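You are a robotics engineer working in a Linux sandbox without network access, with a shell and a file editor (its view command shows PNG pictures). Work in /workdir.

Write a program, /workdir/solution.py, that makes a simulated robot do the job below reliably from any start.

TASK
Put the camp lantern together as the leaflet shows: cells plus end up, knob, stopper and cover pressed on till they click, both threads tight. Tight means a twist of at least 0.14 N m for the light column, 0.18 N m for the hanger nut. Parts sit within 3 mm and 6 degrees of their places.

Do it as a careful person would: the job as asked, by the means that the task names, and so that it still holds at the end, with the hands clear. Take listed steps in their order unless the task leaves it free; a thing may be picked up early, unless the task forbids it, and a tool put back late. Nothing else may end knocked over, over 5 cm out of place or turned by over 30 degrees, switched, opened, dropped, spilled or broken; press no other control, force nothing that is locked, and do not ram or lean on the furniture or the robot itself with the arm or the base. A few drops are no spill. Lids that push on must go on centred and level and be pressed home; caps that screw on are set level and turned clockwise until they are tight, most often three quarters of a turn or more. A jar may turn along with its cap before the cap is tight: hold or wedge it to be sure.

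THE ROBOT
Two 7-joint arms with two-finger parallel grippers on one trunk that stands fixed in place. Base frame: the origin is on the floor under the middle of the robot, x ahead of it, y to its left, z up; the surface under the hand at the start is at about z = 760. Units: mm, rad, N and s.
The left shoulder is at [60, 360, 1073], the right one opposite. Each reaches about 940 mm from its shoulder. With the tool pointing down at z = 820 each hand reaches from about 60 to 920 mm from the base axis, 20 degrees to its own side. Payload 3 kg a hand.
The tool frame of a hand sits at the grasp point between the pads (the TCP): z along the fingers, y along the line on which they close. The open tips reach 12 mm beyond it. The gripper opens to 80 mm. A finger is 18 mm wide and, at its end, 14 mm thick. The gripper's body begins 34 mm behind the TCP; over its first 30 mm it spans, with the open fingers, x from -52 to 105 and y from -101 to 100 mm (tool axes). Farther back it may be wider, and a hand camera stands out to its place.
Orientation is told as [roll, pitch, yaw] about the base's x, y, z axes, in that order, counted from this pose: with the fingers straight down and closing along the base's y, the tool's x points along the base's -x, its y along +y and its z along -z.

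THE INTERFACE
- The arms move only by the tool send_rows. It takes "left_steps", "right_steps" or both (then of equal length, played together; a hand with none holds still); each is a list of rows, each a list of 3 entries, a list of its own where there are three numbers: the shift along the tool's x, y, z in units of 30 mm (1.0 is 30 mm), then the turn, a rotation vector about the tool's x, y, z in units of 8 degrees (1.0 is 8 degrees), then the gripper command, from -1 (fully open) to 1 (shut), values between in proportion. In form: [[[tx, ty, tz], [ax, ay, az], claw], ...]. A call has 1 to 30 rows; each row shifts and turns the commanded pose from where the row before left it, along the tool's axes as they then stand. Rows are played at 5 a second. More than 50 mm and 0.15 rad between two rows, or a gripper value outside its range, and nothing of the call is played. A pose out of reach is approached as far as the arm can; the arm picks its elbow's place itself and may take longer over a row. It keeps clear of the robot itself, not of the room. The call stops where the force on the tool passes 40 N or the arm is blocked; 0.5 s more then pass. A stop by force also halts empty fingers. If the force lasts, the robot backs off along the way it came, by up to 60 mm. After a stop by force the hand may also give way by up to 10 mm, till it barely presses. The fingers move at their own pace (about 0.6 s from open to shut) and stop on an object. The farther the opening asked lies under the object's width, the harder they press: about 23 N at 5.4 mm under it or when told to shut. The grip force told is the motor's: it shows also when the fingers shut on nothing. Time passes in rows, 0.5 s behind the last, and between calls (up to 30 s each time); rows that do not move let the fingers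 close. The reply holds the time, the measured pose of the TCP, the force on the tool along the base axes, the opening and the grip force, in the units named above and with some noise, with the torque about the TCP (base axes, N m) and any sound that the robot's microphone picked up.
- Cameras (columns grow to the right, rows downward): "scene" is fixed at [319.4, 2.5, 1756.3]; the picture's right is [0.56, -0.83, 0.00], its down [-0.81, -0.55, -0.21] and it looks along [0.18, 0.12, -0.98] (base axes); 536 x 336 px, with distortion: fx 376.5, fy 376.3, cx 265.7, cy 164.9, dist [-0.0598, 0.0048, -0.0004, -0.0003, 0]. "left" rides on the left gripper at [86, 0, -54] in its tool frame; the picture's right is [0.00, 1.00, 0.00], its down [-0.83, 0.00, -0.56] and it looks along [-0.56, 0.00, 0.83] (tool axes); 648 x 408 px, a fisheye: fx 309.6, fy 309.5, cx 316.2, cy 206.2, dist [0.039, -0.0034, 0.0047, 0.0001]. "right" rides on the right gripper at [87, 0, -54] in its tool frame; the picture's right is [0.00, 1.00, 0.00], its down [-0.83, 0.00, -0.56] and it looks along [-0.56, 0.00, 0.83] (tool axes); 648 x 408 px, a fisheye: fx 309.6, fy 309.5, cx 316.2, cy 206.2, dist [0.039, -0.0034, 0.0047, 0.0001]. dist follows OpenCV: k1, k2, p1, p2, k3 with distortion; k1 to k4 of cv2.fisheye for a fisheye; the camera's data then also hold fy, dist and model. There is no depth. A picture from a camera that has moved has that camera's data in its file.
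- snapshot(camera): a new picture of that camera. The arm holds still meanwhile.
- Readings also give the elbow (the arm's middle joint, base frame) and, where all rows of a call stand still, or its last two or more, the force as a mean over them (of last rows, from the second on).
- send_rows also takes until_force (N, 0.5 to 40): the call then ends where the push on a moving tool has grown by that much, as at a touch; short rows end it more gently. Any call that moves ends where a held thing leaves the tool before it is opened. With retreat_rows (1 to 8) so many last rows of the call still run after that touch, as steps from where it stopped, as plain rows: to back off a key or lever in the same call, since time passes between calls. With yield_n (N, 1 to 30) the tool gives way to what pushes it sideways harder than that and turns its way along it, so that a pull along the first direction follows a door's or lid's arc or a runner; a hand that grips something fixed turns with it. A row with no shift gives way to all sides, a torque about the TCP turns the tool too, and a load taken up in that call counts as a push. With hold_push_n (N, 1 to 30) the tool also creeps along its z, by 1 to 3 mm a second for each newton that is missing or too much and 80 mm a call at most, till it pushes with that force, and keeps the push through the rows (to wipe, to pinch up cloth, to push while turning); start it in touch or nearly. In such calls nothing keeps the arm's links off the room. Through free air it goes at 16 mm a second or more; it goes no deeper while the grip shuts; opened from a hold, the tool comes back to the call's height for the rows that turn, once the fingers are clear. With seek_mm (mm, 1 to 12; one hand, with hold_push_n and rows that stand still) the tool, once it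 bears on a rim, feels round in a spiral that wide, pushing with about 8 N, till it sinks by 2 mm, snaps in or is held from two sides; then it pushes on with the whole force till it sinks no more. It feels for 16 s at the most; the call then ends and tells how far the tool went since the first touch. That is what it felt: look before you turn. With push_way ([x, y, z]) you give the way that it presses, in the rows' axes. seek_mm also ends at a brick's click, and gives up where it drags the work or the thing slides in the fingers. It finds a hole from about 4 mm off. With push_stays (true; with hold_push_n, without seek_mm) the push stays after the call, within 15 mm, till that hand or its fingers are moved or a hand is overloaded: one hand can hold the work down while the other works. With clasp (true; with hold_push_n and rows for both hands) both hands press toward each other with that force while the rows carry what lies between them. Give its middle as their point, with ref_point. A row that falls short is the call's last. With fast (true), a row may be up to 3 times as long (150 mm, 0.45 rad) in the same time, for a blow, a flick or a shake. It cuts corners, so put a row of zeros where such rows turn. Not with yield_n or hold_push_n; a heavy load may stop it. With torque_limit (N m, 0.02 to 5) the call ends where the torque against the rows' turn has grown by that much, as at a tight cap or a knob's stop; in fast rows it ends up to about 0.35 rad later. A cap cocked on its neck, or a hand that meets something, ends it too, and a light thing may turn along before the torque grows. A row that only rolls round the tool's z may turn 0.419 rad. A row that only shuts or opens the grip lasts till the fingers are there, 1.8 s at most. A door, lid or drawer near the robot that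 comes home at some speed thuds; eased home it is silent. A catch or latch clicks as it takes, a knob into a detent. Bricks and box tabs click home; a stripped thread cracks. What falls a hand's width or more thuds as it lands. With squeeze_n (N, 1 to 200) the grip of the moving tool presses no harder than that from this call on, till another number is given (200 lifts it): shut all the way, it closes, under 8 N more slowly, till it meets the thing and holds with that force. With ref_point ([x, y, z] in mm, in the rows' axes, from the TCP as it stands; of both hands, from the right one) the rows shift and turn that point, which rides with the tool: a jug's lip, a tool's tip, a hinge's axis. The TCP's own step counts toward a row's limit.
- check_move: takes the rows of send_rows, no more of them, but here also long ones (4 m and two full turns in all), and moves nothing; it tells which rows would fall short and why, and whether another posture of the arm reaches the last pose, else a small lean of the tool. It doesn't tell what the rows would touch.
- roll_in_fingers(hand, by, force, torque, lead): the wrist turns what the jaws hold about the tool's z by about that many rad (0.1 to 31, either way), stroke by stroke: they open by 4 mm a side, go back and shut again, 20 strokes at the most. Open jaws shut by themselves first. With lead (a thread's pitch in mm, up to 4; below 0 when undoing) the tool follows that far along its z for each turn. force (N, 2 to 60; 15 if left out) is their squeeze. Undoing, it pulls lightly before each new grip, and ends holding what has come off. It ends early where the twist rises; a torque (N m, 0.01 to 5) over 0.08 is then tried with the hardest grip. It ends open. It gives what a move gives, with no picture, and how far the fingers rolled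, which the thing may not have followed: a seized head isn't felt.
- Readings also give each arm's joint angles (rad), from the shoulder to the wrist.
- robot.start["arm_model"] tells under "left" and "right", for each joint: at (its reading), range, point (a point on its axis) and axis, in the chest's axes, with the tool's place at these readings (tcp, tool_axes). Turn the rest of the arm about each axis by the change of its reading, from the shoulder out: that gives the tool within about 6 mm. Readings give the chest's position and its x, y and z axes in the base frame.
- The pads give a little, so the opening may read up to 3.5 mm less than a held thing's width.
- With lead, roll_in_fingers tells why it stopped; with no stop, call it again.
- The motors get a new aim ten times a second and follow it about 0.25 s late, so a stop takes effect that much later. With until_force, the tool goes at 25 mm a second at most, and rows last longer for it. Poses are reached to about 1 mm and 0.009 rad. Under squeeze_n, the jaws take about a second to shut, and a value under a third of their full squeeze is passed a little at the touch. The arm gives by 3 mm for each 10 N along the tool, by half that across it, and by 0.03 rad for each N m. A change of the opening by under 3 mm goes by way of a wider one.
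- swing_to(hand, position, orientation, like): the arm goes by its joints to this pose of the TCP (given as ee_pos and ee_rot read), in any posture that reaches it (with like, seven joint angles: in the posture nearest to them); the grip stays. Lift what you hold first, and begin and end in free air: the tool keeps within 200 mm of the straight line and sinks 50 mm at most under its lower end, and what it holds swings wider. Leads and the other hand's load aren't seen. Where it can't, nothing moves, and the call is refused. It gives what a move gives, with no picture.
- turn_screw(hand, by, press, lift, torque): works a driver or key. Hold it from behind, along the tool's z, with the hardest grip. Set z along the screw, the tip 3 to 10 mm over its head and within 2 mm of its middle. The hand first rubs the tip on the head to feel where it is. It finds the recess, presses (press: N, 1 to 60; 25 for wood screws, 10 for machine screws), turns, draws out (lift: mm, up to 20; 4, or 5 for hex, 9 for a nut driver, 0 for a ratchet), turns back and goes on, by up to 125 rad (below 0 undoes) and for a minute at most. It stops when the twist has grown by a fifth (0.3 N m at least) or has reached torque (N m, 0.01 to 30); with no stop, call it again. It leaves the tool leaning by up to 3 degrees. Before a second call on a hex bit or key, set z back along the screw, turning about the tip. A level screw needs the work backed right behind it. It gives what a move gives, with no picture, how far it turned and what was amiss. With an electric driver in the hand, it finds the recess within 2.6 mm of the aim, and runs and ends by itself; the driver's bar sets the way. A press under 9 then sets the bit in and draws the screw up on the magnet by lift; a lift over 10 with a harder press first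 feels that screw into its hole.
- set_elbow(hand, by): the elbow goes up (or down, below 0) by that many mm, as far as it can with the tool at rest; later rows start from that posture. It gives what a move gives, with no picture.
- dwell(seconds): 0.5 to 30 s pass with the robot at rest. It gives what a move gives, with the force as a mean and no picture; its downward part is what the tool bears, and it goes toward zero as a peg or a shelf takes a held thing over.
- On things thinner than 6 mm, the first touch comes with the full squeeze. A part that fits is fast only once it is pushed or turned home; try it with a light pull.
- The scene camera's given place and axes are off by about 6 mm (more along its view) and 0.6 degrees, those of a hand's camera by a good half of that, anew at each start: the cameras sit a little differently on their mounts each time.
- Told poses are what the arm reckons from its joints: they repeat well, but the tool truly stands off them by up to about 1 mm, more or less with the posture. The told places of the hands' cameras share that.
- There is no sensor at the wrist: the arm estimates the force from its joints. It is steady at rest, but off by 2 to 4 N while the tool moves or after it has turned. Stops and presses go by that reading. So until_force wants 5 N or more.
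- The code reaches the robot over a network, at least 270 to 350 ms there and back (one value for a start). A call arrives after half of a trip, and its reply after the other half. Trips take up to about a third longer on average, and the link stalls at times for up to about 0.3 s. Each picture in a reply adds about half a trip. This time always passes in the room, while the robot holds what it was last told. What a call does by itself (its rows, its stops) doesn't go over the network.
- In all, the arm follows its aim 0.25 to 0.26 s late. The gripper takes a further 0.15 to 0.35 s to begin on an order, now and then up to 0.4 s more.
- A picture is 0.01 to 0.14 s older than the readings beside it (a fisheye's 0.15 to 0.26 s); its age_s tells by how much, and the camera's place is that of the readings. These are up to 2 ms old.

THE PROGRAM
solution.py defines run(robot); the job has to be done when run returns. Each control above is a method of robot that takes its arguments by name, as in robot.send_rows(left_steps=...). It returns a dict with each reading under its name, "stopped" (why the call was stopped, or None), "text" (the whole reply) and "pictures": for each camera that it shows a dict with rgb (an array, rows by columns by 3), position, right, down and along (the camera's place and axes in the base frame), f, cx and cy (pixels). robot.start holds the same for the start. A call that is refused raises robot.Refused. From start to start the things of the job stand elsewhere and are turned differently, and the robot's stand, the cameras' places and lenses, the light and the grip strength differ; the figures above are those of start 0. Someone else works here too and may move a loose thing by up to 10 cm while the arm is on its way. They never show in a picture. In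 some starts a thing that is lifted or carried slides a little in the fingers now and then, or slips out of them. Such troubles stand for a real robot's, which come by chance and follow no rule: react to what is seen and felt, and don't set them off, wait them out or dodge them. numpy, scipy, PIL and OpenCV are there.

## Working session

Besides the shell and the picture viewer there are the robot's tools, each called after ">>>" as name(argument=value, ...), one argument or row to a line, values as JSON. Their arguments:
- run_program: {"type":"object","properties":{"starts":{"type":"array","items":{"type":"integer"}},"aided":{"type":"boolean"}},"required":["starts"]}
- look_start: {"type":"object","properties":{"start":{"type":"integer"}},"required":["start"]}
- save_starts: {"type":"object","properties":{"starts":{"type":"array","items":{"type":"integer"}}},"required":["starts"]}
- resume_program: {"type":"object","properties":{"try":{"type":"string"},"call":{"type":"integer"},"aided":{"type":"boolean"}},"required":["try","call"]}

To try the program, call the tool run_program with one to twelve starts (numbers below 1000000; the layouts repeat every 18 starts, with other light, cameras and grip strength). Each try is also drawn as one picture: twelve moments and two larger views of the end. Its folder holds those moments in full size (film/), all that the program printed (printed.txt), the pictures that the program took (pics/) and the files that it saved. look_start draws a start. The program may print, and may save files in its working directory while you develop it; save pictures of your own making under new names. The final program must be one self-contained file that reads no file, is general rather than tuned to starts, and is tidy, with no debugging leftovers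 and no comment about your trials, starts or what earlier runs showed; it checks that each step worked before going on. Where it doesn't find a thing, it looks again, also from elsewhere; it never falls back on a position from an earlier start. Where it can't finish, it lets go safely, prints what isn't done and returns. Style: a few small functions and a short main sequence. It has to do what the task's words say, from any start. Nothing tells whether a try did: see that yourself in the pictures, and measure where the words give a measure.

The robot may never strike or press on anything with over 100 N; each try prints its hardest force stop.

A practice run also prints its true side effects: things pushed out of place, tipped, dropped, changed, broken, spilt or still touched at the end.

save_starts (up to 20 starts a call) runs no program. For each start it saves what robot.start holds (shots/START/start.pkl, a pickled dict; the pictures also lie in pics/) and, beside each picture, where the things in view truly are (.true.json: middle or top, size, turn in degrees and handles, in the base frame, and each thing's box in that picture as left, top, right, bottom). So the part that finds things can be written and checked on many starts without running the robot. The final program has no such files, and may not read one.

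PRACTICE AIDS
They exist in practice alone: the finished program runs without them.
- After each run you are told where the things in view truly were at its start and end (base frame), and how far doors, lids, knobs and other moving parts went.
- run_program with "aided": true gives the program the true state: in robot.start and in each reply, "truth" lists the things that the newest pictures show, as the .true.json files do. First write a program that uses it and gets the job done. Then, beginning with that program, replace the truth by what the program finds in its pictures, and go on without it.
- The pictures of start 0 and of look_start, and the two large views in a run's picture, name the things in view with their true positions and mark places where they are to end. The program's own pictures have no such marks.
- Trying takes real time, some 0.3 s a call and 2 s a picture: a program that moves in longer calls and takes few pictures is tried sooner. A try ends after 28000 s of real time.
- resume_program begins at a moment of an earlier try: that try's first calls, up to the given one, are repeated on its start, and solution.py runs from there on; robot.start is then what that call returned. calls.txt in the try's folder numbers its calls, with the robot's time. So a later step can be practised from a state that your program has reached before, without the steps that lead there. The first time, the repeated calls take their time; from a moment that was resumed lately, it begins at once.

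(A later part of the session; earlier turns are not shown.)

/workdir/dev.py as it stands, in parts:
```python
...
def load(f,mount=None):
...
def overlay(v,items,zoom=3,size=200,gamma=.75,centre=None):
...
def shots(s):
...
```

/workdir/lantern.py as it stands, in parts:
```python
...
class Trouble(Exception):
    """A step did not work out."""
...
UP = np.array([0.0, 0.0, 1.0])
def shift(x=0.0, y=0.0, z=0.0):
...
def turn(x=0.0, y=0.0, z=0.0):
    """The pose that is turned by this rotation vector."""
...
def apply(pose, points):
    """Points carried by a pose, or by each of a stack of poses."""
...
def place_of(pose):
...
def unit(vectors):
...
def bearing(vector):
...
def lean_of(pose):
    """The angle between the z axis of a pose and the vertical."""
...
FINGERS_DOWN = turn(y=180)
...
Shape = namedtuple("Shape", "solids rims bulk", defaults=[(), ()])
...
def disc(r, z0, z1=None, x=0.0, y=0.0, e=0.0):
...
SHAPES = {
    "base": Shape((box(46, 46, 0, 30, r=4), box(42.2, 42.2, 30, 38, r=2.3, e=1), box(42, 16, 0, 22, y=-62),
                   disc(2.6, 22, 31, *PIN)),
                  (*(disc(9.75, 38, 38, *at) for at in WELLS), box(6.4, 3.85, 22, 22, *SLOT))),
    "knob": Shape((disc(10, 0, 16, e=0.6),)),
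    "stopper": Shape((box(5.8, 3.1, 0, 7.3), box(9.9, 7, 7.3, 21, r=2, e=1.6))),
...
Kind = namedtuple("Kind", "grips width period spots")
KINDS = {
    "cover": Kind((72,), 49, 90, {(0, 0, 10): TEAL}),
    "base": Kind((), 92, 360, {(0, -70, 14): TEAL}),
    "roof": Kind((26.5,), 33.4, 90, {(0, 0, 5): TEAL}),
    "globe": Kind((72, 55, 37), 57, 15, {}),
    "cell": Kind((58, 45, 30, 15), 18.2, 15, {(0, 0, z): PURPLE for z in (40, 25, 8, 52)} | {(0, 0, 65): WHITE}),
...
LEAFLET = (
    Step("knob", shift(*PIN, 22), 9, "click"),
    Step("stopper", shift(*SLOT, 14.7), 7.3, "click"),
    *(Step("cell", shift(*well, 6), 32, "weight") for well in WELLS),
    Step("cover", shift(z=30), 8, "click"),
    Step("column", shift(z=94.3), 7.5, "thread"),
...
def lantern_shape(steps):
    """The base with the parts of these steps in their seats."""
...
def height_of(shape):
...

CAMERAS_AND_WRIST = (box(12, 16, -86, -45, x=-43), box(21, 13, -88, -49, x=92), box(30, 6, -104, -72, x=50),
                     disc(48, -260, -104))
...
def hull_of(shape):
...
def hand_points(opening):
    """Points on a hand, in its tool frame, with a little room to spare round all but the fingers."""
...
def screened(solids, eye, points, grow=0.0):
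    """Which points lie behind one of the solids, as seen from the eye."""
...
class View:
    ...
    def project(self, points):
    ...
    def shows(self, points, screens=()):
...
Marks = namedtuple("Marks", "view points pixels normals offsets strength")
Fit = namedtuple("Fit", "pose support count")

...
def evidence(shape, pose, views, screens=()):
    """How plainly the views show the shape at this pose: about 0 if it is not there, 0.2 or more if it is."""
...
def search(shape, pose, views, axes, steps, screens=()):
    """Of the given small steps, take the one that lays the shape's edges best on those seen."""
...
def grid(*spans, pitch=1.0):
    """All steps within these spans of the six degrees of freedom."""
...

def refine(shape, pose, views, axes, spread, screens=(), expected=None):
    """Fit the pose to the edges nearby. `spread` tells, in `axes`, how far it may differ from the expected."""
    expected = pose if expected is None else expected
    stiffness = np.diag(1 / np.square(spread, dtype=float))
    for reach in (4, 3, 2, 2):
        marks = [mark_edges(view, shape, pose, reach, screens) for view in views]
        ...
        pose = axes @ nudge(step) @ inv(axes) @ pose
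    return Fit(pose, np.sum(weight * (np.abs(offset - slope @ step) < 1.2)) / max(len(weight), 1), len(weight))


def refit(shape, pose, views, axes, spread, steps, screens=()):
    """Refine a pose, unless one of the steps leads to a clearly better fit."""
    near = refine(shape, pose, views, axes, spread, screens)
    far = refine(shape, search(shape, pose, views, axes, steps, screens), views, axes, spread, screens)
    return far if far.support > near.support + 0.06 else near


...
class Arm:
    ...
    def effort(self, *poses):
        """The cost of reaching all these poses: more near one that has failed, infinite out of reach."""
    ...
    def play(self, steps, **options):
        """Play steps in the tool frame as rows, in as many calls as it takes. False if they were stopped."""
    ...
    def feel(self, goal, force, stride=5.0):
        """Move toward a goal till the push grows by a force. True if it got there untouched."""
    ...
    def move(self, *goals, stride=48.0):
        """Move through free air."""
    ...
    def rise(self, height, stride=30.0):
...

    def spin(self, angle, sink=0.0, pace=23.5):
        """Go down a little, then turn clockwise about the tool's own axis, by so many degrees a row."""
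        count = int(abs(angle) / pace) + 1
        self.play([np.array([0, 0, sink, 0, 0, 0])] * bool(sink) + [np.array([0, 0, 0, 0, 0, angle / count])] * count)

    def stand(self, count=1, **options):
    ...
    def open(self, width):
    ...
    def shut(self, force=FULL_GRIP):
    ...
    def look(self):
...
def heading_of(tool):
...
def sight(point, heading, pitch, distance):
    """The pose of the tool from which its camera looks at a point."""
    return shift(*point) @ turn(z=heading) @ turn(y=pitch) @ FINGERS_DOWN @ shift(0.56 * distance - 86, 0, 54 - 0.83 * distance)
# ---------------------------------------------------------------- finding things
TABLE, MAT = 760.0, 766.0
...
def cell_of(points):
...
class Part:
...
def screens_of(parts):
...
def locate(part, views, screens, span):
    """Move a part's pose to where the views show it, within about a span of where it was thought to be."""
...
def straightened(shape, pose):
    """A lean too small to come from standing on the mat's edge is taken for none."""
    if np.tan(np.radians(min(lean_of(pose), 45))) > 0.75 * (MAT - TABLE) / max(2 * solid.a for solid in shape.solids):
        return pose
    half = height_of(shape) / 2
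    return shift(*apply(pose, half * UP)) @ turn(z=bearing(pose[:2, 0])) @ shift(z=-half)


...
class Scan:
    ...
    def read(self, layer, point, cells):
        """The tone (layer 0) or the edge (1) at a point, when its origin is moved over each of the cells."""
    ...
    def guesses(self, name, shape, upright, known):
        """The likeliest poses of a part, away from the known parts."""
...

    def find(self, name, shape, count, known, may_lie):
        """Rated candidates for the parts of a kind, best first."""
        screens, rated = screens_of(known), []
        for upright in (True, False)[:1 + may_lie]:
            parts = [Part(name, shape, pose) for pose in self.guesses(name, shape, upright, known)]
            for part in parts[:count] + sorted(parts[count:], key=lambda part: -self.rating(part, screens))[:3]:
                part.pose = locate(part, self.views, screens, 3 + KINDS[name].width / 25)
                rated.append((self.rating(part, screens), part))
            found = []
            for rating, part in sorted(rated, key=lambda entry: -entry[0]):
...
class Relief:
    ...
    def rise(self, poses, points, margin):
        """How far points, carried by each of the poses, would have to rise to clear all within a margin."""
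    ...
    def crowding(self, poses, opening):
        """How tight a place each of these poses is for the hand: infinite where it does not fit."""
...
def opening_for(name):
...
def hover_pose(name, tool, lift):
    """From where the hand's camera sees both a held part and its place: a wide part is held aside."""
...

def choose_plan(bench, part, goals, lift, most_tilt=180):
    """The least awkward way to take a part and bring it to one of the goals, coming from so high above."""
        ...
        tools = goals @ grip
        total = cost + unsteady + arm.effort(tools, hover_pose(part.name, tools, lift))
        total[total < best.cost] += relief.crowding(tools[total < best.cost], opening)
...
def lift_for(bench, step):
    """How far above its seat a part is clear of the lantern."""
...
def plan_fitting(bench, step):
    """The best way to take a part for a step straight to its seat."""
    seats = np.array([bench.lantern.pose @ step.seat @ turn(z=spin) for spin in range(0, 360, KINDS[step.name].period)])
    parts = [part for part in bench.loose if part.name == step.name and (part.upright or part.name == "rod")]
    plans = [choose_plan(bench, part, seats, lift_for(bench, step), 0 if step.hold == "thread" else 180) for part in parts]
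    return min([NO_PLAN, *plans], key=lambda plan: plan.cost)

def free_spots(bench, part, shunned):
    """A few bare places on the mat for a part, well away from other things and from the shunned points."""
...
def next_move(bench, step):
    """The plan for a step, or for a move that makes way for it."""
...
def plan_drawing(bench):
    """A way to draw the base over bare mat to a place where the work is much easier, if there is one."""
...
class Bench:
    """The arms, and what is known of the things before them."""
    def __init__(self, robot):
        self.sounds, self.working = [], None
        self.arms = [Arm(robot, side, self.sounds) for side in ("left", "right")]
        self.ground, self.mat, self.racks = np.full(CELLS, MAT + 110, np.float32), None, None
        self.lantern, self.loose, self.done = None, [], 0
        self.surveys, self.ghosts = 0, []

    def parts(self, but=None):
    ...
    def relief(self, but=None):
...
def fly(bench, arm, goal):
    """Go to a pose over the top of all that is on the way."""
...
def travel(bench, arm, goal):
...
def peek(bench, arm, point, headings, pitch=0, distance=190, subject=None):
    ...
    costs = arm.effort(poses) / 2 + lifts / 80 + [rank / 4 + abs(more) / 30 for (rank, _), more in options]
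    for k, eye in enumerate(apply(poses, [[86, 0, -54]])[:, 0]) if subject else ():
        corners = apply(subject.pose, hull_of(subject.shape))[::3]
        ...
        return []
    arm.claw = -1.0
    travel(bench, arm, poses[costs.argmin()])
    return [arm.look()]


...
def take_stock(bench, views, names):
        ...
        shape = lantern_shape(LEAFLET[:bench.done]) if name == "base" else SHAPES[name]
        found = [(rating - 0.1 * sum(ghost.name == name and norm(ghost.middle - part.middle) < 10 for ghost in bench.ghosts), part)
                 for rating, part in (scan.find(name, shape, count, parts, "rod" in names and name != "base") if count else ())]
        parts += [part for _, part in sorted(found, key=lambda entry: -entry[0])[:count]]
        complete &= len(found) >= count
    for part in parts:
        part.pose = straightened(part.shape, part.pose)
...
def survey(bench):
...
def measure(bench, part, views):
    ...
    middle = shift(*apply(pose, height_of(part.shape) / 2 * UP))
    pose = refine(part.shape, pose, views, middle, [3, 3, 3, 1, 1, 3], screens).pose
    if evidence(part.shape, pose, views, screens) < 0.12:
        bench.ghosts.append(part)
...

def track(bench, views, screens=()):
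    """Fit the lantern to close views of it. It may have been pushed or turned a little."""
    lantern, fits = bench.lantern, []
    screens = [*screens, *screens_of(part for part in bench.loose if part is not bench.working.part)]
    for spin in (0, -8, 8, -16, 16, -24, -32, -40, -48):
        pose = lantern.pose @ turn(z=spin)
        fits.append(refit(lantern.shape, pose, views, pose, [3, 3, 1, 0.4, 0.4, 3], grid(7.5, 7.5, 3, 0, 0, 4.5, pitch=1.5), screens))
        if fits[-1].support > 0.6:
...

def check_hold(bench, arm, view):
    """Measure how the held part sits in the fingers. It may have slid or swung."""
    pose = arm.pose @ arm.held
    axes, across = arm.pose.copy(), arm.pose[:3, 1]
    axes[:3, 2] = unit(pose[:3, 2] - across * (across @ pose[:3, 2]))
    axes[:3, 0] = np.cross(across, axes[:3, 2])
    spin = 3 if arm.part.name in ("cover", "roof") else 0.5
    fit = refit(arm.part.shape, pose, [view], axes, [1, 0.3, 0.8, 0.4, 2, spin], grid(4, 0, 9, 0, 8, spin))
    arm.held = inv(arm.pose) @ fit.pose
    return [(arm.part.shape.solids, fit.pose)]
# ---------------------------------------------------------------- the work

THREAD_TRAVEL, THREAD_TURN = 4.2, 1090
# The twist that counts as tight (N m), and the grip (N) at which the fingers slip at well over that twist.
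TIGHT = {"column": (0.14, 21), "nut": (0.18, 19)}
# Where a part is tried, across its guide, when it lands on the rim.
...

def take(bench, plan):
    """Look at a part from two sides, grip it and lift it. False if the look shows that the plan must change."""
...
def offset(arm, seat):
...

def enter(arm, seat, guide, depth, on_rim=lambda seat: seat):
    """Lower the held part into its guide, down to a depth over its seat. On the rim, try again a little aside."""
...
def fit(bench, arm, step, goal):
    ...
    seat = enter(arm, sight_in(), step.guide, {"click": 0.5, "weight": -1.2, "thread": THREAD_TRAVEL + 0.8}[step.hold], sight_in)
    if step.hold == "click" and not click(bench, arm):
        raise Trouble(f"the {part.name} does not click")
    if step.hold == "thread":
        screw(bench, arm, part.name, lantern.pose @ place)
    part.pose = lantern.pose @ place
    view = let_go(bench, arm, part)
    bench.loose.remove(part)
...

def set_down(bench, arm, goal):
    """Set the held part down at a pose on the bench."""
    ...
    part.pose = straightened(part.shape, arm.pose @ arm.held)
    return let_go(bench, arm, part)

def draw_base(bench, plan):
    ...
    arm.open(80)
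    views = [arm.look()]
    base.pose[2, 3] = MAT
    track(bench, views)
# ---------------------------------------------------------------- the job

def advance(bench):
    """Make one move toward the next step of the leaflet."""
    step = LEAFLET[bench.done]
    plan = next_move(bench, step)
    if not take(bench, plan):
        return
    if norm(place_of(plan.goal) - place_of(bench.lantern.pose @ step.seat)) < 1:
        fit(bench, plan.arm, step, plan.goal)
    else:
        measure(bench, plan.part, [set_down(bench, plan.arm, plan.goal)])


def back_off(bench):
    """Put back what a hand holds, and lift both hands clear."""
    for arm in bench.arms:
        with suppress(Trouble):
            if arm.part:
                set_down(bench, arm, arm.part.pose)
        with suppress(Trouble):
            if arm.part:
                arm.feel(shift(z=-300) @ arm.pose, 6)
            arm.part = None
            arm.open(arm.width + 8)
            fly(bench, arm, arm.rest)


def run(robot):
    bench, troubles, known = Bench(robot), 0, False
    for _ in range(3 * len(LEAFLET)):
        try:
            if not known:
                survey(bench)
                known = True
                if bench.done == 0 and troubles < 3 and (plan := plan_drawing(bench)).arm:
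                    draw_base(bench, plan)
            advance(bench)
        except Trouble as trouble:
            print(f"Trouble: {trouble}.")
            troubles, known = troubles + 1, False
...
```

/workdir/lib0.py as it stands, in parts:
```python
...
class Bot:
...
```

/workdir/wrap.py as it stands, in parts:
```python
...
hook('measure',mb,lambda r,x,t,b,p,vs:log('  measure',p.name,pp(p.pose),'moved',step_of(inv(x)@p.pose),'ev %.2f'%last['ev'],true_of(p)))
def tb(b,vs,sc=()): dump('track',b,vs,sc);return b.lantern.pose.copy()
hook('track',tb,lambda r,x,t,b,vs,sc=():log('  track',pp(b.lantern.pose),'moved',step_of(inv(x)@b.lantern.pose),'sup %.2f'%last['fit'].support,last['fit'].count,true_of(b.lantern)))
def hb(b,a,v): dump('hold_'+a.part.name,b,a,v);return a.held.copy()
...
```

View /workdir/v/a.png

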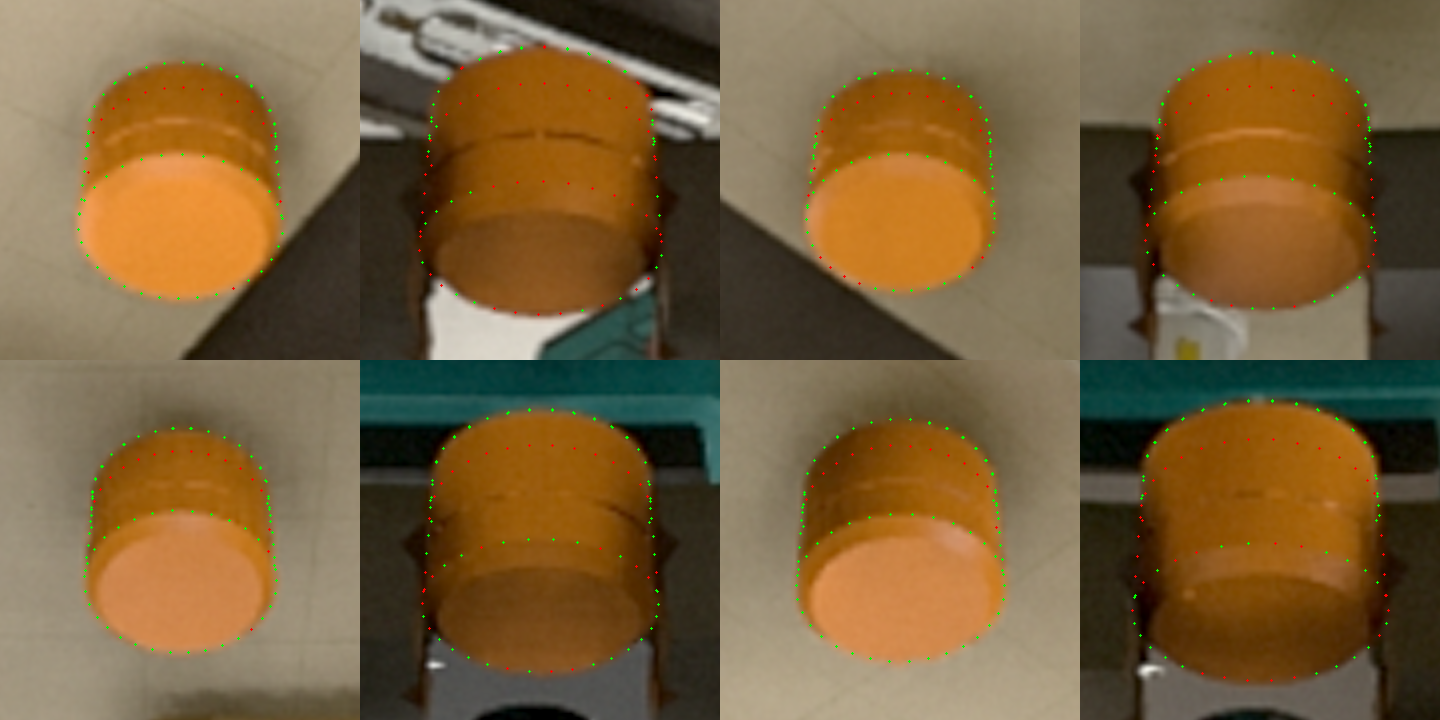

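```bash
cd /workdir; cp -r src src_bak1; python - <<'E'
import re
def sub(f,a,b,n=1):
    s=open(f).read();assert s.count(a)>=1,(f,a);open(f,'w').write(s.replace(a,b) if n==0 else s.replace(a,b,n))
B='src/b_shapes.py'
sub(B,'"knob": Shape((disc(10, 0, 16, e=0.6),)),','"knob": Shape((disc(10, 0, 14.5, e=0.2),), (disc(8.5, 16),)),')
sub(B,'"roof": Kind((26.5,)','"roof": Kind((29,)')
sub(B,'''CAMERAS_AND_WRIST =''','''CAMERA = np.array([86.0, 0.0, -54.0])
CAMERAS_AND_WRIST =''')
C='src/c_view.py'
sub(C,'''    return Fit(pose, np.sum(weight * (np.abs(offset - slope @ step) < 1.2)) / max(len(weight), 1), len(weight))


def refit(shape, pose, views, axes, spread, steps, screens=()):
    """Refine a pose, unless one of the steps leads to a clearly better fit."""
    near = refine(shape, pose, views, axes, spread, screens)
    far = refine(shape, search(shape, pose, views, axes, steps, screens), views, axes, spread, screens)
    return far if far.support > near.support + 0.06 else near
''','''    return Fit(pose, support_of(weight, offset - slope @ step))


def refit(shape, pose, views, axes, spread, screens, *grids):
    """Refine a pose, unless a step from one of the grids, the likeliest first, leads to a clearly better fit."""
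    best = refine(shape, pose, views, axes, spread, screens)
    for steps in grids:
        far = refine(shape, search(shape, pose, views, axes, steps, screens), views, axes, spread, screens)
        best = far if far.support > best.support + 0.07 else best
    return best
''')
sub(C,'''    return Fit(pose, np.sum(weight * (np.abs(offset - slope @ step) < 1.2)) / max(len(weight), 1), len(weight))''','''    return Fit(pose, support_of(weight, offset - slope @ step))''')
sub(C,'Fit = namedtuple("Fit", "pose support count")','Fit = namedtuple("Fit", "pose support")')
sub(C,'''def refine(shape, pose, views, axes, spread, screens=(), expected=None):
    """Fit the pose to the edges nearby. `spread` tells, in `axes`, how far it may differ from the expected."""
    expected = pose if expected is None else expected
    stiffness = np.diag(1 / np.square(spread, dtype=float))
''','''def support_of(weight, misfit):
    """The share of a model's edge points that lie on edges of the picture. A few points alone count for little."""
    return np.sum(weight * (np.abs(misfit) < 1.2)) / max(len(weight), 60)


def refine(shape, pose, views, axes, spread, screens=()):
    """Fit the pose to the edges nearby. `spread` tells, in `axes`, how far off it may be."""
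    expected, stiffness = pose, np.diag(1 / np.square(spread, dtype=float))
''')
D='src/d_arm.py'
sub(D,'''    def spin(self, angle, sink=0.0, pace=23.5):
        """Go down a little, then turn clockwise about the tool's own axis, by so many degrees a row."""
        count = int(abs(angle) / pace) + 1
        self.play([np.array([0, 0, sink, 0, 0, 0])] * bool(sink) + [np.array([0, 0, 0, 0, 0, angle / count])] * count)
''','''    def spin(self, angle, pace=23.5):
        """Turn clockwise about the tool's own axis, by so many degrees a row."""
        count = int(abs(angle) / pace) + 1
        self.play([np.array([0, 0, 0, 0, 0, angle / count])] * count)
''')
sub(D,"@ FINGERS_DOWN @ shift(0.56 * distance - 86, 0, 54 - 0.83 * distance)","@ FINGERS_DOWN @ shift(*np.array([0.56, 0, -0.83]) * distance - CAMERA)")
E_='src/e_scan.py'
sub(E_,'''    """A lean too small to come from standing on the mat's edge is taken for none."""''','''    """A lean too small to come from standing on the mat's edge is taken for none: the part stands on mat or table."""''')
sub(E_,'''    half = height_of(shape) / 2
    return shift(*apply(pose, half * UP)) @ turn(z=bearing(pose[:2, 0])) @ shift(z=-half)
''','''    half = height_of(shape) / 2 * UP
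    x, y, z = apply(pose, half) - half
    return shift(x, y, next((level for level in (MAT, TABLE) if abs(level - z) < 3), z)) @ turn(z=bearing(pose[:2, 0]))
''')
sub(E_,'''    def find(self, name, shape, count, known, may_lie):
        """Rated candidates for the parts of a kind, best first."""
        screens, rated = screens_of(known), []
        for upright in (True, False)[:1 + may_lie]:
            parts = [Part(name, shape, pose) for pose in self.guesses(name, shape, upright, known)]
            for part in parts[:count] + sorted(parts[count:], key=lambda part: -self.rating(part, screens))[:3]:
                part.pose = locate(part, self.views, screens, 3 + KINDS[name].width / 25)
                rated.append((self.rating(part, screens), part))
''','''    def find(self, name, shape, count, known, may_lie, last_seen):
        """Rated candidates for the parts of a kind, best first. Where one was last seen it is likelier to be."""
        screens = screens_of(known)

        def rate(pose, bonus=0.0):
            part = Part(name, shape, locate(Part(name, shape, pose), self.views, screens, 3 + KINDS[name].width / 25))
            return self.rating(part, screens) + bonus, part

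        rated = [rate(pose, 0.06) for pose in last_seen]
        for upright in (True, False)[:1 + may_lie]:
            poses = self.guesses(name, shape, upright, known)
            others = sorted(poses[count:], key=lambda pose: -self.rating(Part(name, shape, pose), screens))
            rated += [rate(pose) for pose in poses[:count] + others[:3]]
''')
F='src/f_plan.py'
sub(F,'''def choose_plan(bench, part, goals, lift, most_tilt=180):''','''def choose_plan(bench, part, goals, lift, most_tilt=180, penalty=lambda tools: 0):''')
sub(F,'''        total = cost + unsteady + arm.effort(''','''        total = cost + unsteady + penalty(tools) + arm.effort(''')
sub(F,'''    seats = np.array([bench.lantern.pose @ step.seat @ turn(z=spin) for spin in range(0, 360, KINDS[step.name].period)])
    parts = [part for part in bench.loose if part.name == step.name and (part.upright or part.name == "rod")]
    plans = [choose_plan(bench, part, seats, lift_for(bench, step), 0 if step.hold == "thread" else 180) for part in parts]
''','''    lantern, mouth = bench.lantern, apply(step.seat, (step.guide + 10) * UP)

    def blindness(tools):
        """Column and globe must not hide a rod's hole from the camera."""
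        eyes = apply(inv(lantern.pose) @ tools, [CAMERA])[:, 0]
        return 12 * screened(lantern.shape.solids, mouth, eyes, 6) if step.name == "rod" else 0

    seats = np.array([lantern.pose @ step.seat @ turn(z=spin) for spin in range(0, 360, KINDS[step.name].period)])
    parts = [part for part in bench.loose if part.name == step.name and (part.upright or part.name == "rod")]
    most_tilt = 0 if step.hold == "thread" else 180
    plans = [choose_plan(bench, part, seats, lift_for(bench, step), most_tilt, blindness) for part in parts]
''')
G='src/g_bench.py'
sub(G,'''        self.sounds, self.working = [], None
''','''        self.sounds, self.working = ["snap"], None
''')
sub(G,'''        self.lantern, self.loose, self.done = None, [], 0
        self.surveys, self.ghosts = 0, []
''','''        self.lantern, self.loose, self.done, self.slack = None, [], 0, False
        self.surveys, self.ghosts, self.grips = 0, [], {}

    @property
    def clicked(self):
        """Whether all catches hold, to judge by the last sound."""
        return self.sounds[-1] == "snap"

    def count_in(self, more):
        self.done += more
        self.lantern.shape = lantern_shape(LEAFLET[:self.done])
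''')
sub(G,"apply(poses, [[86, 0, -54]])","apply(poses, [CAMERA])")
sub(G,'''        found = [(rating - 0.1 * sum(ghost.name == name and norm(ghost.middle - part.middle) < 10 for ghost in bench.ghosts), part)
                 for rating, part in (scan.find(name, shape, count, parts, "rod" in names and name != "base") if count else ())]
        parts += [part for _, part in sorted(found, key=lambda entry: -entry[0])[:count]]
        complete &= len(found) >= count
''','''        last_seen = [part.pose for part in bench.parts() if part.name == name and part not in bench.ghosts]
        found = scan.find(name, shape, count, parts, "rod" in names and name != "base", last_seen) if count else []
        found.sort(key=lambda entry: 0.1 * sum(ghost.name == name and norm(ghost.middle - entry[1].middle) < 10
                                               for ghost in bench.ghosts) - entry[0])
        parts += [part for _, part in found[:count]]
        complete &= len(found) >= count
''')
sub(G,'''    pose = refine(part.shape, pose, views, middle, [3, 3, 3, 1, 1, 3], screens).pose
    if evidence(part.shape, pose, views, screens) < 0.12:''','''    spread = [3, 3, 3, 1, 1, 3] if lean_of(pose) > 0.5 else [3, 3, 0.25, 0.02, 0.02, 3]
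    pose = refine(part.shape, pose, views, middle, spread, screens).pose
    if evidence(part.shape, pose, views, screens) < 0.15:''')
sub(G,'''        fits.append(refit(lantern.shape, pose, views, pose, [3, 3, 1, 0.4, 0.4, 3], grid(7.5, 7.5, 3, 0, 0, 4.5, pitch=1.5), screens))''',
'''        fits.append(refit(lantern.shape, pose, views, pose, [3, 3, 1, 0.02, 0.02, 3], screens, grid(7.5, 7.5, 3, 0, 0, 4.5, pitch=1.5)))''')
sub(G,'''def track(bench, views, screens=()):''','''def track(bench, views):''')
sub(G,'''    screens = [*screens, *screens_of(part for part in bench.loose if part is not bench.working.part)]''','''    screens = screens_of(part for part in bench.loose if part is not bench.working.part)''')
sub(G,"(0, -8, 8, -16, 16, -24, -32, -40, -48)","(0, -8, 8, -16, 16, -24, -32, -40, -48, -56)")
s=open(G).read();i=s.index('def check_hold')
open(G,'w').write(s[:i]+'''def check_hold(bench, arm, view):
    """Measure how the held part sits in the fingers. It may have slid or swung."""
    part, pose = arm.part, arm.pose @ arm.held
    axes, across = arm.pose.copy(), arm.pose[:3, 1]
    axes[:3, 2] = unit(pose[:3, 2] - across * (across @ pose[:3, 2]))
    axes[:3, 0] = np.cross(across, axes[:3, 2])
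    swing = np.ptp(hull_of(part.shape), axis=0).max() / 45
    spin = 3 if part.name in ("cover", "roof") else 0.5
    fit = refit(part.shape, pose, [view], axes, [0.35, 0.3, 1, 0.3, swing, spin], screens_of(bench.parts(but=part)),
                grid(0, 0, 9, 0, 0, spin), grid(0, 0, 9, 0, 9, spin), grid(4, 0, 9, 0, 9, spin))
    arm.held = inv(arm.pose) @ fit.pose
    view.screens.append((part.shape.solids, fit.pose))


''')
H='src/h_work.py'
s=open(H).read()
head=s[:s.index('THREAD_TRAVEL, THREAD_TURN')]+'''THREAD_TRAVEL, STROKE = 4.2, 285
# How high a threaded part is held, the twist that counts as tight (N m), and a grip (N) that slips at well over that.
THREADS = {"column": (69, 0.14, 24), "nut": (19, 0.18, 19)}
# The parts by which the lantern can be pressed together.
PRESSERS = ("knob", "stopper", "cover", "globe", "roof")


'''
mid=s[s.index('def take('):s.index('def enter(')]
tail=s[s.index('def set_down('):].replace('''    base.pose[2, 3] = MAT
''','').replace('''    views = [arm.look()]
    track(bench, views)''','''    track(bench, [arm.look()])''')
new='''def enter(arm, seat, guide, depth, on_rim):
    """Lower the held part into its guide, down to a depth over its seat.
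    Each time that it lands on the rim, try next where the guide is then likeliest to be."""
    spots, misses, height = grid(3, 3, 0, 0, 0, 0, pitch=0.25)[:, :3], [], guide + 1.5
    for count in range(18):
        hope = np.exp(-norm(spots, axis=1) ** 2 / 2.5)
        for miss in misses:
            hope *= 1 - 0.9 * np.exp(-norm((spots + place_of(seat - miss @ arm.held))[:, :2], axis=1) ** 2 / 0.6)
        aim = shift(*spots[hope.argmax()]) @ seat
        line_up(arm, aim, height)
        for force in (5, 8):
            arm.feel(aim @ shift(z=depth) @ inv(arm.held), force, stride=4)
            if offset(arm, aim)[2] < max(depth, 0) + 1.8:
                return
            if offset(arm, aim)[2] > guide - 3:
                break
        misses.append(arm.pose)
        seat = on_rim() if count % 4 == 0 else seat
        height = offset(arm, seat)[2] + 2.5
        arm.rise(5, stride=8)
    arm.failed.append(seat @ inv(arm.held))
    arm.rise(guide + 5, stride=8)
    raise Trouble(f"the {arm.part.name} does not go in")


def click(bench, arm):
    """Press till the catch is heard, if need be a second time, then ease off to a light push."""
    for lift in (0, 6):
        if not bench.clicked:
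            arm.rise(lift + 0.3 * arm.push if lift else -1.5, stride=4)
        for _ in range(10):
            if bench.clicked or arm.push > 18:
                break
            arm.rise(-1.5)
    arm.rise(0.3 * (arm.push - 3))
    return bench.clicked


def let_go(bench, arm, name):
    """Open the fingers, rise clear and look back."""
    arm.part = None
    arm.open(opening_for(name))
    clear = bench.relief().rise(arm.pose, hand_points(80), 18) + 30
    arm.move(shift(z=15) @ arm.pose, stride=8)
    arm.rise(max(clear, 70) - 15)
    arm.open(80)
    return arm.look()


def inspect(bench, arm, view):
    """How high over its seat the newest part is. If it is not there, it no longer counts as put in."""
    step, lantern, views = LEAFLET[bench.done - 1], bench.lantern, [view]
    shape, heights = SHAPES[step.name], np.outer(np.arange(-2, step.guide + 3, 0.5), [0, 0, 1, 0, 0, 0])
    for _ in range(2):
        track(bench, views)
        seat = lantern.pose @ step.seat
        screens = [(lantern_shape(LEAFLET[:bench.done - 1]).solids, lantern.pose), *screens_of(bench.loose)]
        pose = refit(shape, seat, views, seat, [0.5, 0.5, 2, 0.5, 0.5, 1], screens, heights).pose
        if evidence(shape, pose, views, screens) > 0.1:
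            return (inv(seat) @ pose)[2, 3]
        views += peek(bench, arm, place_of(seat), heading_of(arm.pose) + np.array([60, -60, 100, -100]))
    bench.count_in(-1)
    bench.slack = False
    raise Trouble(f"the {step.name} is not in its place")


def fit(bench, plan, step):
    """Bring the held part to its seat, press it home if it clicks, let go and check it."""
    arm, part, lantern = plan.arm, plan.part, bench.lantern
    place, lift, views = inv(lantern.pose) @ plan.goal, lift_for(bench, step), []

    def sight_in():
        views.append(arm.look())
        check_hold(bench, arm, views[-1])
        track(bench, views[-2:])
        return lantern.pose @ place

    travel(bench, arm, hover_pose(part.name, plan.goal @ inv(arm.held), lift))
    seat = sight_in()
    arm.move(seat @ shift(z=lift) @ inv(arm.held), stride=25)
    arm.feel(seat @ shift(z=step.guide + 5) @ inv(arm.held), 9)
    heard = len(bench.sounds)
    enter(arm, sight_in(), step.guide, {"click": 0.5, "weight": -1.2, "thread": THREAD_TRAVEL + 0.2}[step.hold], sight_in)
    if step.hold == "click":
        bench.sounds.insert(heard, "loose")
        if not click(bench, arm):
            del bench.sounds[heard:]
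            raise Trouble(f"the {part.name} does not click")
    elif step.name in PRESSERS and not bench.clicked:
        click(bench, arm)
    bench.loose.remove(part)
    bench.count_in(1)
    bench.grips[step.name], bench.slack = (arm, place @ plan.grip), step.hold == "thread"
    height = inspect(bench, arm, let_go(bench, arm, step.name))
    if height > 2.5 + THREAD_TRAVEL * bench.slack:
        print(f"The {part.name} is not home yet.")
        part.pose, bench.slack = lantern.pose @ place @ shift(z=height), False
        bench.loose.append(part)
        bench.count_in(-1)


def revisit(bench, arm, name, grip):
    """Look at the lantern and bring the open fingers round one of its parts. `grip` is in the lantern's frame."""
    if norm(place_of(arm.pose - bench.lantern.pose @ grip)[:2]) > 10:
        travel(bench, arm, shift(z=70) @ bench.lantern.pose @ grip)
        track(bench, [arm.look()])
    arm.open(opening_for(name))
    arm.held = inv(grip)
    if not arm.feel(shift(z=4) @ bench.lantern.pose @ grip, 9) and offset(arm, bench.lantern.pose)[2] > 7:
        raise Trouble(f"the hand met something on its way to the {name}")
    line_up(arm, bench.lantern.pose, 0)


def press_home(bench):
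    """Press a catch that has sprung open till it clicks again."""
    name = [step.name for step in LEAFLET[:bench.done] if step.name in PRESSERS][-1]
    arm, grip = bench.grips[name]
    revisit(bench, arm, name, grip)
    arm.shut(5)
    arm.shut()
    clicked = click(bench, arm)
    track(bench, [let_go(bench, arm, name)])
    if not clicked:
        raise Trouble(f"the catch under the {name} does not click")


def mean_twist(arm):
    """The twist on the wrist over a few small clockwise steps."""
    return np.mean([(arm.spin(3.9), arm.twist)[1] for _ in range(6)])


def screw(bench):
    """Run the newest part down its thread with a grip so light that it slips at the end, then twist it tight, slowly."""
    step = LEAFLET[bench.done - 1]
    (height, needed, force), (arm, grip) = THREADS[step.name], bench.grips[step.name]
    revisit(bench, arm, step.name, step.seat @ shift(z=height) @ turn(z=heading_of(grip)) @ FINGERS_DOWN)

    def reach_back(wrist):
        arm.open(opening_for(step.name))
        arm.spin(arm.wrist - wrist)

    for strokes in (4, 1, 3):
        for _ in range(strokes):
            reach_back(145)
            arm.shut(4.5)
            arm.spin(STROKE)
        reach_back(60)
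        idle = mean_twist(arm)
        arm.shut(4.5)
        arm.shut(force)
        arm.rise(-0.8)
        arm.spin(32, pace=4)
        if tight := mean_twist(arm) - idle > 0.6 * needed:
            break
    if inspect(bench, arm, let_go(bench, arm, step.name)) > 2.5 + 3 * (not bench.clicked) or not tight:
        raise Trouble(f"the {step.name} is not tight")
    bench.slack = False


'''
tail=tail.replace('return let_go(bench, arm, part)','return let_go(bench, arm, part.name)')
open(H,'w').write(head+mid+new+tail)
open('src/i_main.py','w').write('''# ---------------------------------------------------------------- the job

def left_to_do(bench):
    return ([f"tighten the {LEAFLET[bench.done - 1].name}"] * bench.slack + ["press the catch home"] * (not bench.clicked)
            + [f"put in the {step.name}" for step in LEAFLET[bench.done:]])


def advance(bench):
    """Make one move toward the finished lantern. Round the bare column, the cover is pressed home with the globe."""
    if bench.slack:
        return screw(bench)
    if not bench.clicked and LEAFLET[bench.done - 1].name != "column":
        return press_home(bench)
    step = LEAFLET[bench.done]
    plan = next_move(bench, step)
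    if not take(bench, plan):
        return
    if norm(place_of(plan.goal - bench.lantern.pose @ step.seat)) < 1:
        fit(bench, plan, step)
    else:
        measure(bench, plan.part, [set_down(bench, plan.arm, plan.goal)])


def put_away(bench, arm):
    """Set the held part down where it came from, or else on a free spot."""
    part = arm.part
    spots = free_spots(bench, part, [place_of(bench.lantern.pose)])
    goals = np.array([part.pose] + [shift(*spot) @ turn(z=spin) for spot in spots for spin in range(0, 360, 45)])
    tools = goals @ inv(arm.held)
    costs = arm.effort(tools) + bench.relief(but=part).crowding(tools, opening_for(part.name))
    costs[0] = 50 if bench.racks[cell_of(part.middle)] or part.pose[2, 3] > MAT + 20 else 0
    set_down(bench, arm, goals[costs.argmin()])


def back_off(bench):
    """Put away what a hand holds, and lift both hands clear."""
    for arm in bench.arms:
        with suppress(Trouble):
            if arm.part:
                put_away(bench, arm)
        with suppress(Trouble):
            if arm.part:
                arm.feel(shift(z=-300) @ arm.pose, 6)
            arm.part = None
            arm.open(arm.width + 8)
            fly(bench, arm, arm.rest)


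def run(robot):
    bench, troubles, known = Bench(robot), 0, False
    for _ in range(4 * len(LEAFLET)):
        try:
            if not known:
                survey(bench)
                known = True
                if bench.done == 0 and troubles < 3 and (plan := plan_drawing(bench)).arm:
                    draw_base(bench, plan)
            advance(bench)
        except Trouble as trouble:
            print(f"Trouble: {trouble}.")
            troubles, known = troubles + 1, False
            back_off(bench)
        if not left_to_do(bench) or troubles > 7:
            break
    back_off(bench)
    print("Not done: " + ", ".join(left_to_do(bench)) if left_to_do(bench) else "The lantern is put together.")
''')
W='wrap.py'
sub(W,"def tb(b,vs,sc=()): dump('track',b,vs,sc);","def tb(b,vs): dump('track',b,vs);")
sub(W,"lambda r,x,t,b,vs,sc=():log('  track'","lambda r,x,t,b,vs:log('  track'")
sub(W,"last['fit'].count,","",0)
s=open(W).read();i=s.index('def tw(')
open(W,'w').write(s[:i]+'''hook('mean_twist',after=lambda r,x,t,a:log('  twist %.3f'%r,'wrist %.0f'%a.wrist,'N',S['last'][a.side+'_finger_force'],'push',a.push))
def ib(b,a,v): dump('inspect',b,a,v);return LEAFLET[b.done-1]
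def ia(r,step,t,b,a,v):
    q=Part(step.name,SHAPES[step.name],b.lantern.pose@step.seat@shift(z=r))
    log('  inspect',step.name,'height %.1f'%r,'ev %.2f'%last['ev'],'sup %.2f'%last['fit'].support,true_of(q))
hook('inspect',ib,ia)
def sb(b): log('=== screw');dump('screw',b)
hook('screw',sb)
def pb(b): log('=== press_home');dump('press',b)
hook('press_home',pb)
def run(robot): L.run(Spy(robot));log('end')
''')
E
./build.sh; python -c "import wrap"; python -m pyflakes lantern.py 2>/dev/null; cat t2.py; grep -h -E "measure " runs/030_start*/printed.txt | grep -o "measure [a-z]* \|ev [0-9.]*" | paste - - | sort | awk '{print $2,$4}' | tr '\n' ';'
```

```text
from dev import *
import time
for s in map(int,sys.argv[1:]):
    b=fake_bench(s);t0=time.time();o=[];P=b.lantern.pose
    c0=site_cost(b,P);p=plan_drawing(b)
    o.append(f'site {c0:.0f}')
    if p.arm: o.append(f'DRAW {p.arm.side[0]} {(p.goal-P)[:2,3].round()} {wrap(bearing(p.goal[:2,0])-bearing(P[:2,0])):.0f} ->{p.cost:.0f} roll {p.arm.roll(P@p.grip):.0f} ({time.time()-t0:.0f}s)');b.lantern.pose=p.goal
    for _ in range(30):
        if b.done==len(LEAFLET): break
        step=LEAFLET[b.done]
        try: plan=next_move(b,step)
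        except Trouble as e:
            o.append(step.name.upper()+'!');b.loose.remove([q for q in b.loose if q.name==step.name][0]);b.done+=1;b.lantern.shape=lantern_shape(LEAFLET[:b.done]);continue
        t=lean_of(plan.grip@FINGERS_DOWN);b.working=plan.arm
        if norm(place_of(plan.goal)-place_of(b.lantern.pose@step.seat))<1:
            b.loose.remove(plan.part);b.done+=1;b.lantern.shape=lantern_shape(LEAFLET[:b.done])
            if t>1 or plan.cost>6: o.append(f'{step.name}:{plan.arm.side[0]}{t:.0f}({plan.cost:.0f})')
        else:
            o.append(f'[{plan.part.name}->{plan.goal[:2,3].round()} lean {lean_of(plan.goal):.0f} {plan.arm.side[0]}{t:.0f}({plan.cost:.0f})]');plan.part.pose=straightened(plan.part.shape,plan.goal)
    print(s-18,place_of(P)[:2].round(),round(bearing(P[:2,0])),' '.join(o),'%.0fs'%(time.time()-t0),flush=True)
cell 0.22;cell 0.24;cell 0.24;cell 0.24;cell 0.25;cell 0.25;cell 0.25;cell 0.26;cell 0.26;cell 0.27;cell 0.27;cell 0.27;cell 0.29;cell 0.30;cell 0.30;cell 0.32;column 0.27;column 0.27;column 0.28;column 0.30;cover 0.37;cover 0.37;cover 0.38;cover 0.39;globe 0.27;globe 0.27;globe 0.27;globe 0.27;globe 0.28;globe 0.28;knob 0.25;knob 0.26;knob 0.27;knob 0.27;nut 0.13;nut 0.27;rod 0.19;rod 0.22;rod 0.23;rod 0.23;rod 0.24;rod 0.26;rod 0.26;rod 0.26;rod 0.29;rod 0.29;rod 0.29;rod 0.29;rod 0.29;rod 0.29;rod 0.29;rod 0.30;rod 0.30;rod 0.30;rod 0.30;rod 0.31;rod 0.31;roof 0.32;stopper 0.26;stopper 0.28;stopper 0.28;stopper 0.29;
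```

```bash
cd /workdir; python - <<'E'
def sub(f,a,b,n=1):
    s=open(f).read();assert s.count(a)>=1,(f,a);open(f,'w').write(s.replace(a,b) if n==0 else s.replace(a,b,n))
G='src/g_bench.py';H='src/h_work.py';I='src/i_main.py'
sub(G,'self.sounds, self.working = ["snap"], None','self.sounds, self.working = [], None')
sub(G,'''    def clicked(self):
        """Whether all catches hold, to judge by the last sound."""
        return self.sounds[-1] == "snap"

    def count_in(self, more):
        self.done += more
        self.lantern.shape = lantern_shape(LEAFLET[:self.done])
''','''    def sprung(self):
        """Whether a catch has come open, to judge by the last sound."""
        return self.sounds[-1:] == ["pop"]

    def count_in(self, more):
        """Count one more part as put in, or one less."""
        self.done += more
        self.lantern.shape = lantern_shape(LEAFLET[:self.done])
        self.slack = more > 0 and LEAFLET[self.done - 1].hold == "thread"
        if more < 0 and LEAFLET[self.done].hold == "click":
            self.sounds.clear()
''')
s=open(H).read();i=s.index('def click(');j=s.index('def let_go(')
open(H,'w').write(s[:i]+'''def click(bench, arm):
    """Press till the catch is heard, if need be once more from higher up, then ease off to a light push."""
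    for count in range(14):
        if bench.sounds[-1:] == ["snap"] or (arm.push > 18 and count > 6):
            break
        arm.rise(9 if arm.push > 18 else -1.5, stride=5)
    arm.rise(0.3 * (arm.push - 3))
    return bench.sounds[-1:] == ["snap"]


'''+s[j:])
sub(H,'''    bench.count_in(-1)
    bench.slack = False
''','''    bench.count_in(-1)
''')
sub(H,'''    heard = len(bench.sounds)
''','''    if step.hold == "click":
        bench.sounds.clear()
''')
sub(H,'''    if step.hold == "click":
        bench.sounds.insert(heard, "loose")
        if not click(bench, arm):
            del bench.sounds[heard:]
            raise Trouble(f"the {part.name} does not click")
    elif step.name in PRESSERS and not bench.clicked:
        click(bench, arm)
''','''    if step.hold == "click" and not click(bench, arm):
        bench.sounds.clear()
        raise Trouble(f"the {part.name} does not click")
    if step.name in PRESSERS and bench.sprung:
        click(bench, arm)
''')
sub(H,'''bench.grips[step.name], bench.slack = (arm, place @ plan.grip), step.hold == "thread"''','''bench.grips[step.name] = arm, place @ plan.grip''')
sub(H,'''part.pose, bench.slack = lantern.pose @ place @ shift(z=height), False''','''part.pose = lantern.pose @ place @ shift(z=height)''')
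sub(H,'''    if norm(place_of(arm.pose - bench.lantern.pose @ grip)[:2]) > 10:
        travel(bench, arm, shift(z=70) @ bench.lantern.pose @ grip)
        track(bench, [arm.look()])
''','''    arm.claw = -1.0
    travel(bench, arm, shift(z=50) @ bench.lantern.pose @ grip)
    track(bench, [arm.look()])
''')
sub(H,'line_up(arm, bench.lantern.pose, 0)','line_up(arm, bench.lantern.pose, -1)')
sub(H,'3 * (not bench.clicked)','3 * bench.sprung')
sub(I,'* (not bench.clicked)','* bench.sprung')
sub(I,'if not bench.clicked and','if bench.sprung and')
E
./build.sh; grep -n clicked lantern.py; grep -h "fitted" runs/030_start*/printed.txt | grep -o "fitted [a-z]* \|ev [0-9.]*" | paste - - | sort | awk '{print $2,$4}' | tr '\n' ';'; (python t2.py 18 19 20 21 22 23 24 25 26 > o1.txt 2>&1 &); (python t2.py 27 28 29 30 31 32 33 34 35 > o2.txt 2>&1 &); grep -E "^--- (3|7|15)$" -A17 survey.txt | grep -E "^---|cell|stopper"
cat > t9.py <<'E'
from dev import *
ims=[]
for s in (21,33):
    vs,th=shots(s);M=pickle.load(open('mounts.pkl','rb'))
    for v in vs: v.mount[:]=M[s,v.side]
    t=[t for t in th if 'cell' in t['name'] and t['tilt']>30][0];print(t)
    n=0
    for v in sorted(vs,key=lambda v:norm(place_of(v.pose)-t['centre'])):
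        c=v.project(np.array([t['centre']],float))
        if v.shows(np.array([t['centre']],float))[0] and n<5:
            n+=1;ims.append(overlay(v,[],zoom=4,size=90,centre=c[0]))
mont(ims,'v/a.png',5,flip=True)
E
python t9.py
```

```text
1309:    clicked = click(bench, arm)
1311:    if not clicked:
cell 0.18;cell 0.19;cell 0.19;cell 0.20;cell 0.20;cell 0.21;cell 0.21;cell 0.21;cell 0.21;cell 0.21;cell 0.22;cell 0.23;cell 0.23;cell 0.24;cell 0.24;cell 0.24;column 0.11;column 0.26;column 0.26;column 0.30;cover 0.35;cover 0.36;cover 0.38;cover 0.40;globe 0.30;globe 0.30;globe 0.31;globe 0.32;knob 0.20;knob 0.23;knob 0.23;knob 0.24;rod 0.18;rod 0.20;rod 0.21;rod 0.23;rod 0.23;rod 0.23;rod 0.24;rod 0.26;rod 0.27;rod 0.27;rod 0.31;rod 0.31;rod 0.32;roof 0.32;stopper 0.25;stopper 0.26;stopper 0.26;stopper 0.28;--- 3
   port stopper   [544.0, -2.0, 776.0] [20.0, 14.0, 21.0] -78.0 0 [766.0, 787.0] 
   purple cell    [642.0, 309.0, 799.0] [18.0, 18.0, 66.0] -90.0 0 [766.0, 831.0] 
   purple cell    [642.0, 347.0, 799.0] [18.0, 18.0, 66.0] -90.0 0 [766.0, 831.0] 
   purple cell    [686.0, 234.0, 799.0] [18.0, 18.0, 66.0] 135.0 0 [766.0, 831.0] 
   purple cell    [727.0, 102.0, 778.0] [18.0, 18.0, 66.0] 113.0 74 [756.0, 799.0] 
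--- 7
   port stopper   [347.0, 184.0, 770.0] [20.0, 14.0, 21.0] 160.0 90 [760.0, 780.0] 
   purple cell    [623.0, 223.0, 799.0] [18.0, 18.0, 66.0] -150.0 0 [766.0, 831.0] 
   purple cell    [642.0, 321.0, 799.0] [18.0, 18.0, 66.0] -90.0 0 [766.0, 831.0] 
   purple cell    [642.0, 359.0, 799.0] [18.0, 18.0, 66.0] -90.0 0 [766.0, 831.0] 
   purple cell    [642.0, 397.0, 799.0] [18.0, 18.0, 66.0] -90.0 0 [766.0, 831.0] 
--- 15
   port stopper   [400.0, -15.0, 776.0] [20.0, 14.0, 21.0] 59.0 0 [766.0, 787.0] 
   purple cell    [615.0, 326.0, 799.0] [18.0, 18.0, 66.0] -113.0 0 [766.0, 831.0] 
   purple cell    [642.0, 221.0, 799.0] [18.0, 18.0, 66.0] -90.0 0 [766.0, 831.0] 
   purple cell    [642.0, 259.0, 799.0] [18.0, 18.0, 66.0] -90.0 0 [766.0, 831.0] 
   purple cell    [724.0, 102.0, 776.0] [18.0, 18.0, 66.0] -40.0 76 [758.0, 795.0] 
{'name': 'purple cell', 'centre': [727.0, 102.0, 778.0], 'size': [18.0, 18.0, 66.0], 'yaw': 113.0, 'tilt': 74, 'foot_top_z': [756.0, 799.0]}
{'name': 'purple cell', 'centre': [724.0, 102.0, 776.0], 'size': [18.0, 18.0, 66.0], 'yaw': -40.0, 'tilt': 76, 'foot_top_z': [758.0, 795.0]}
```

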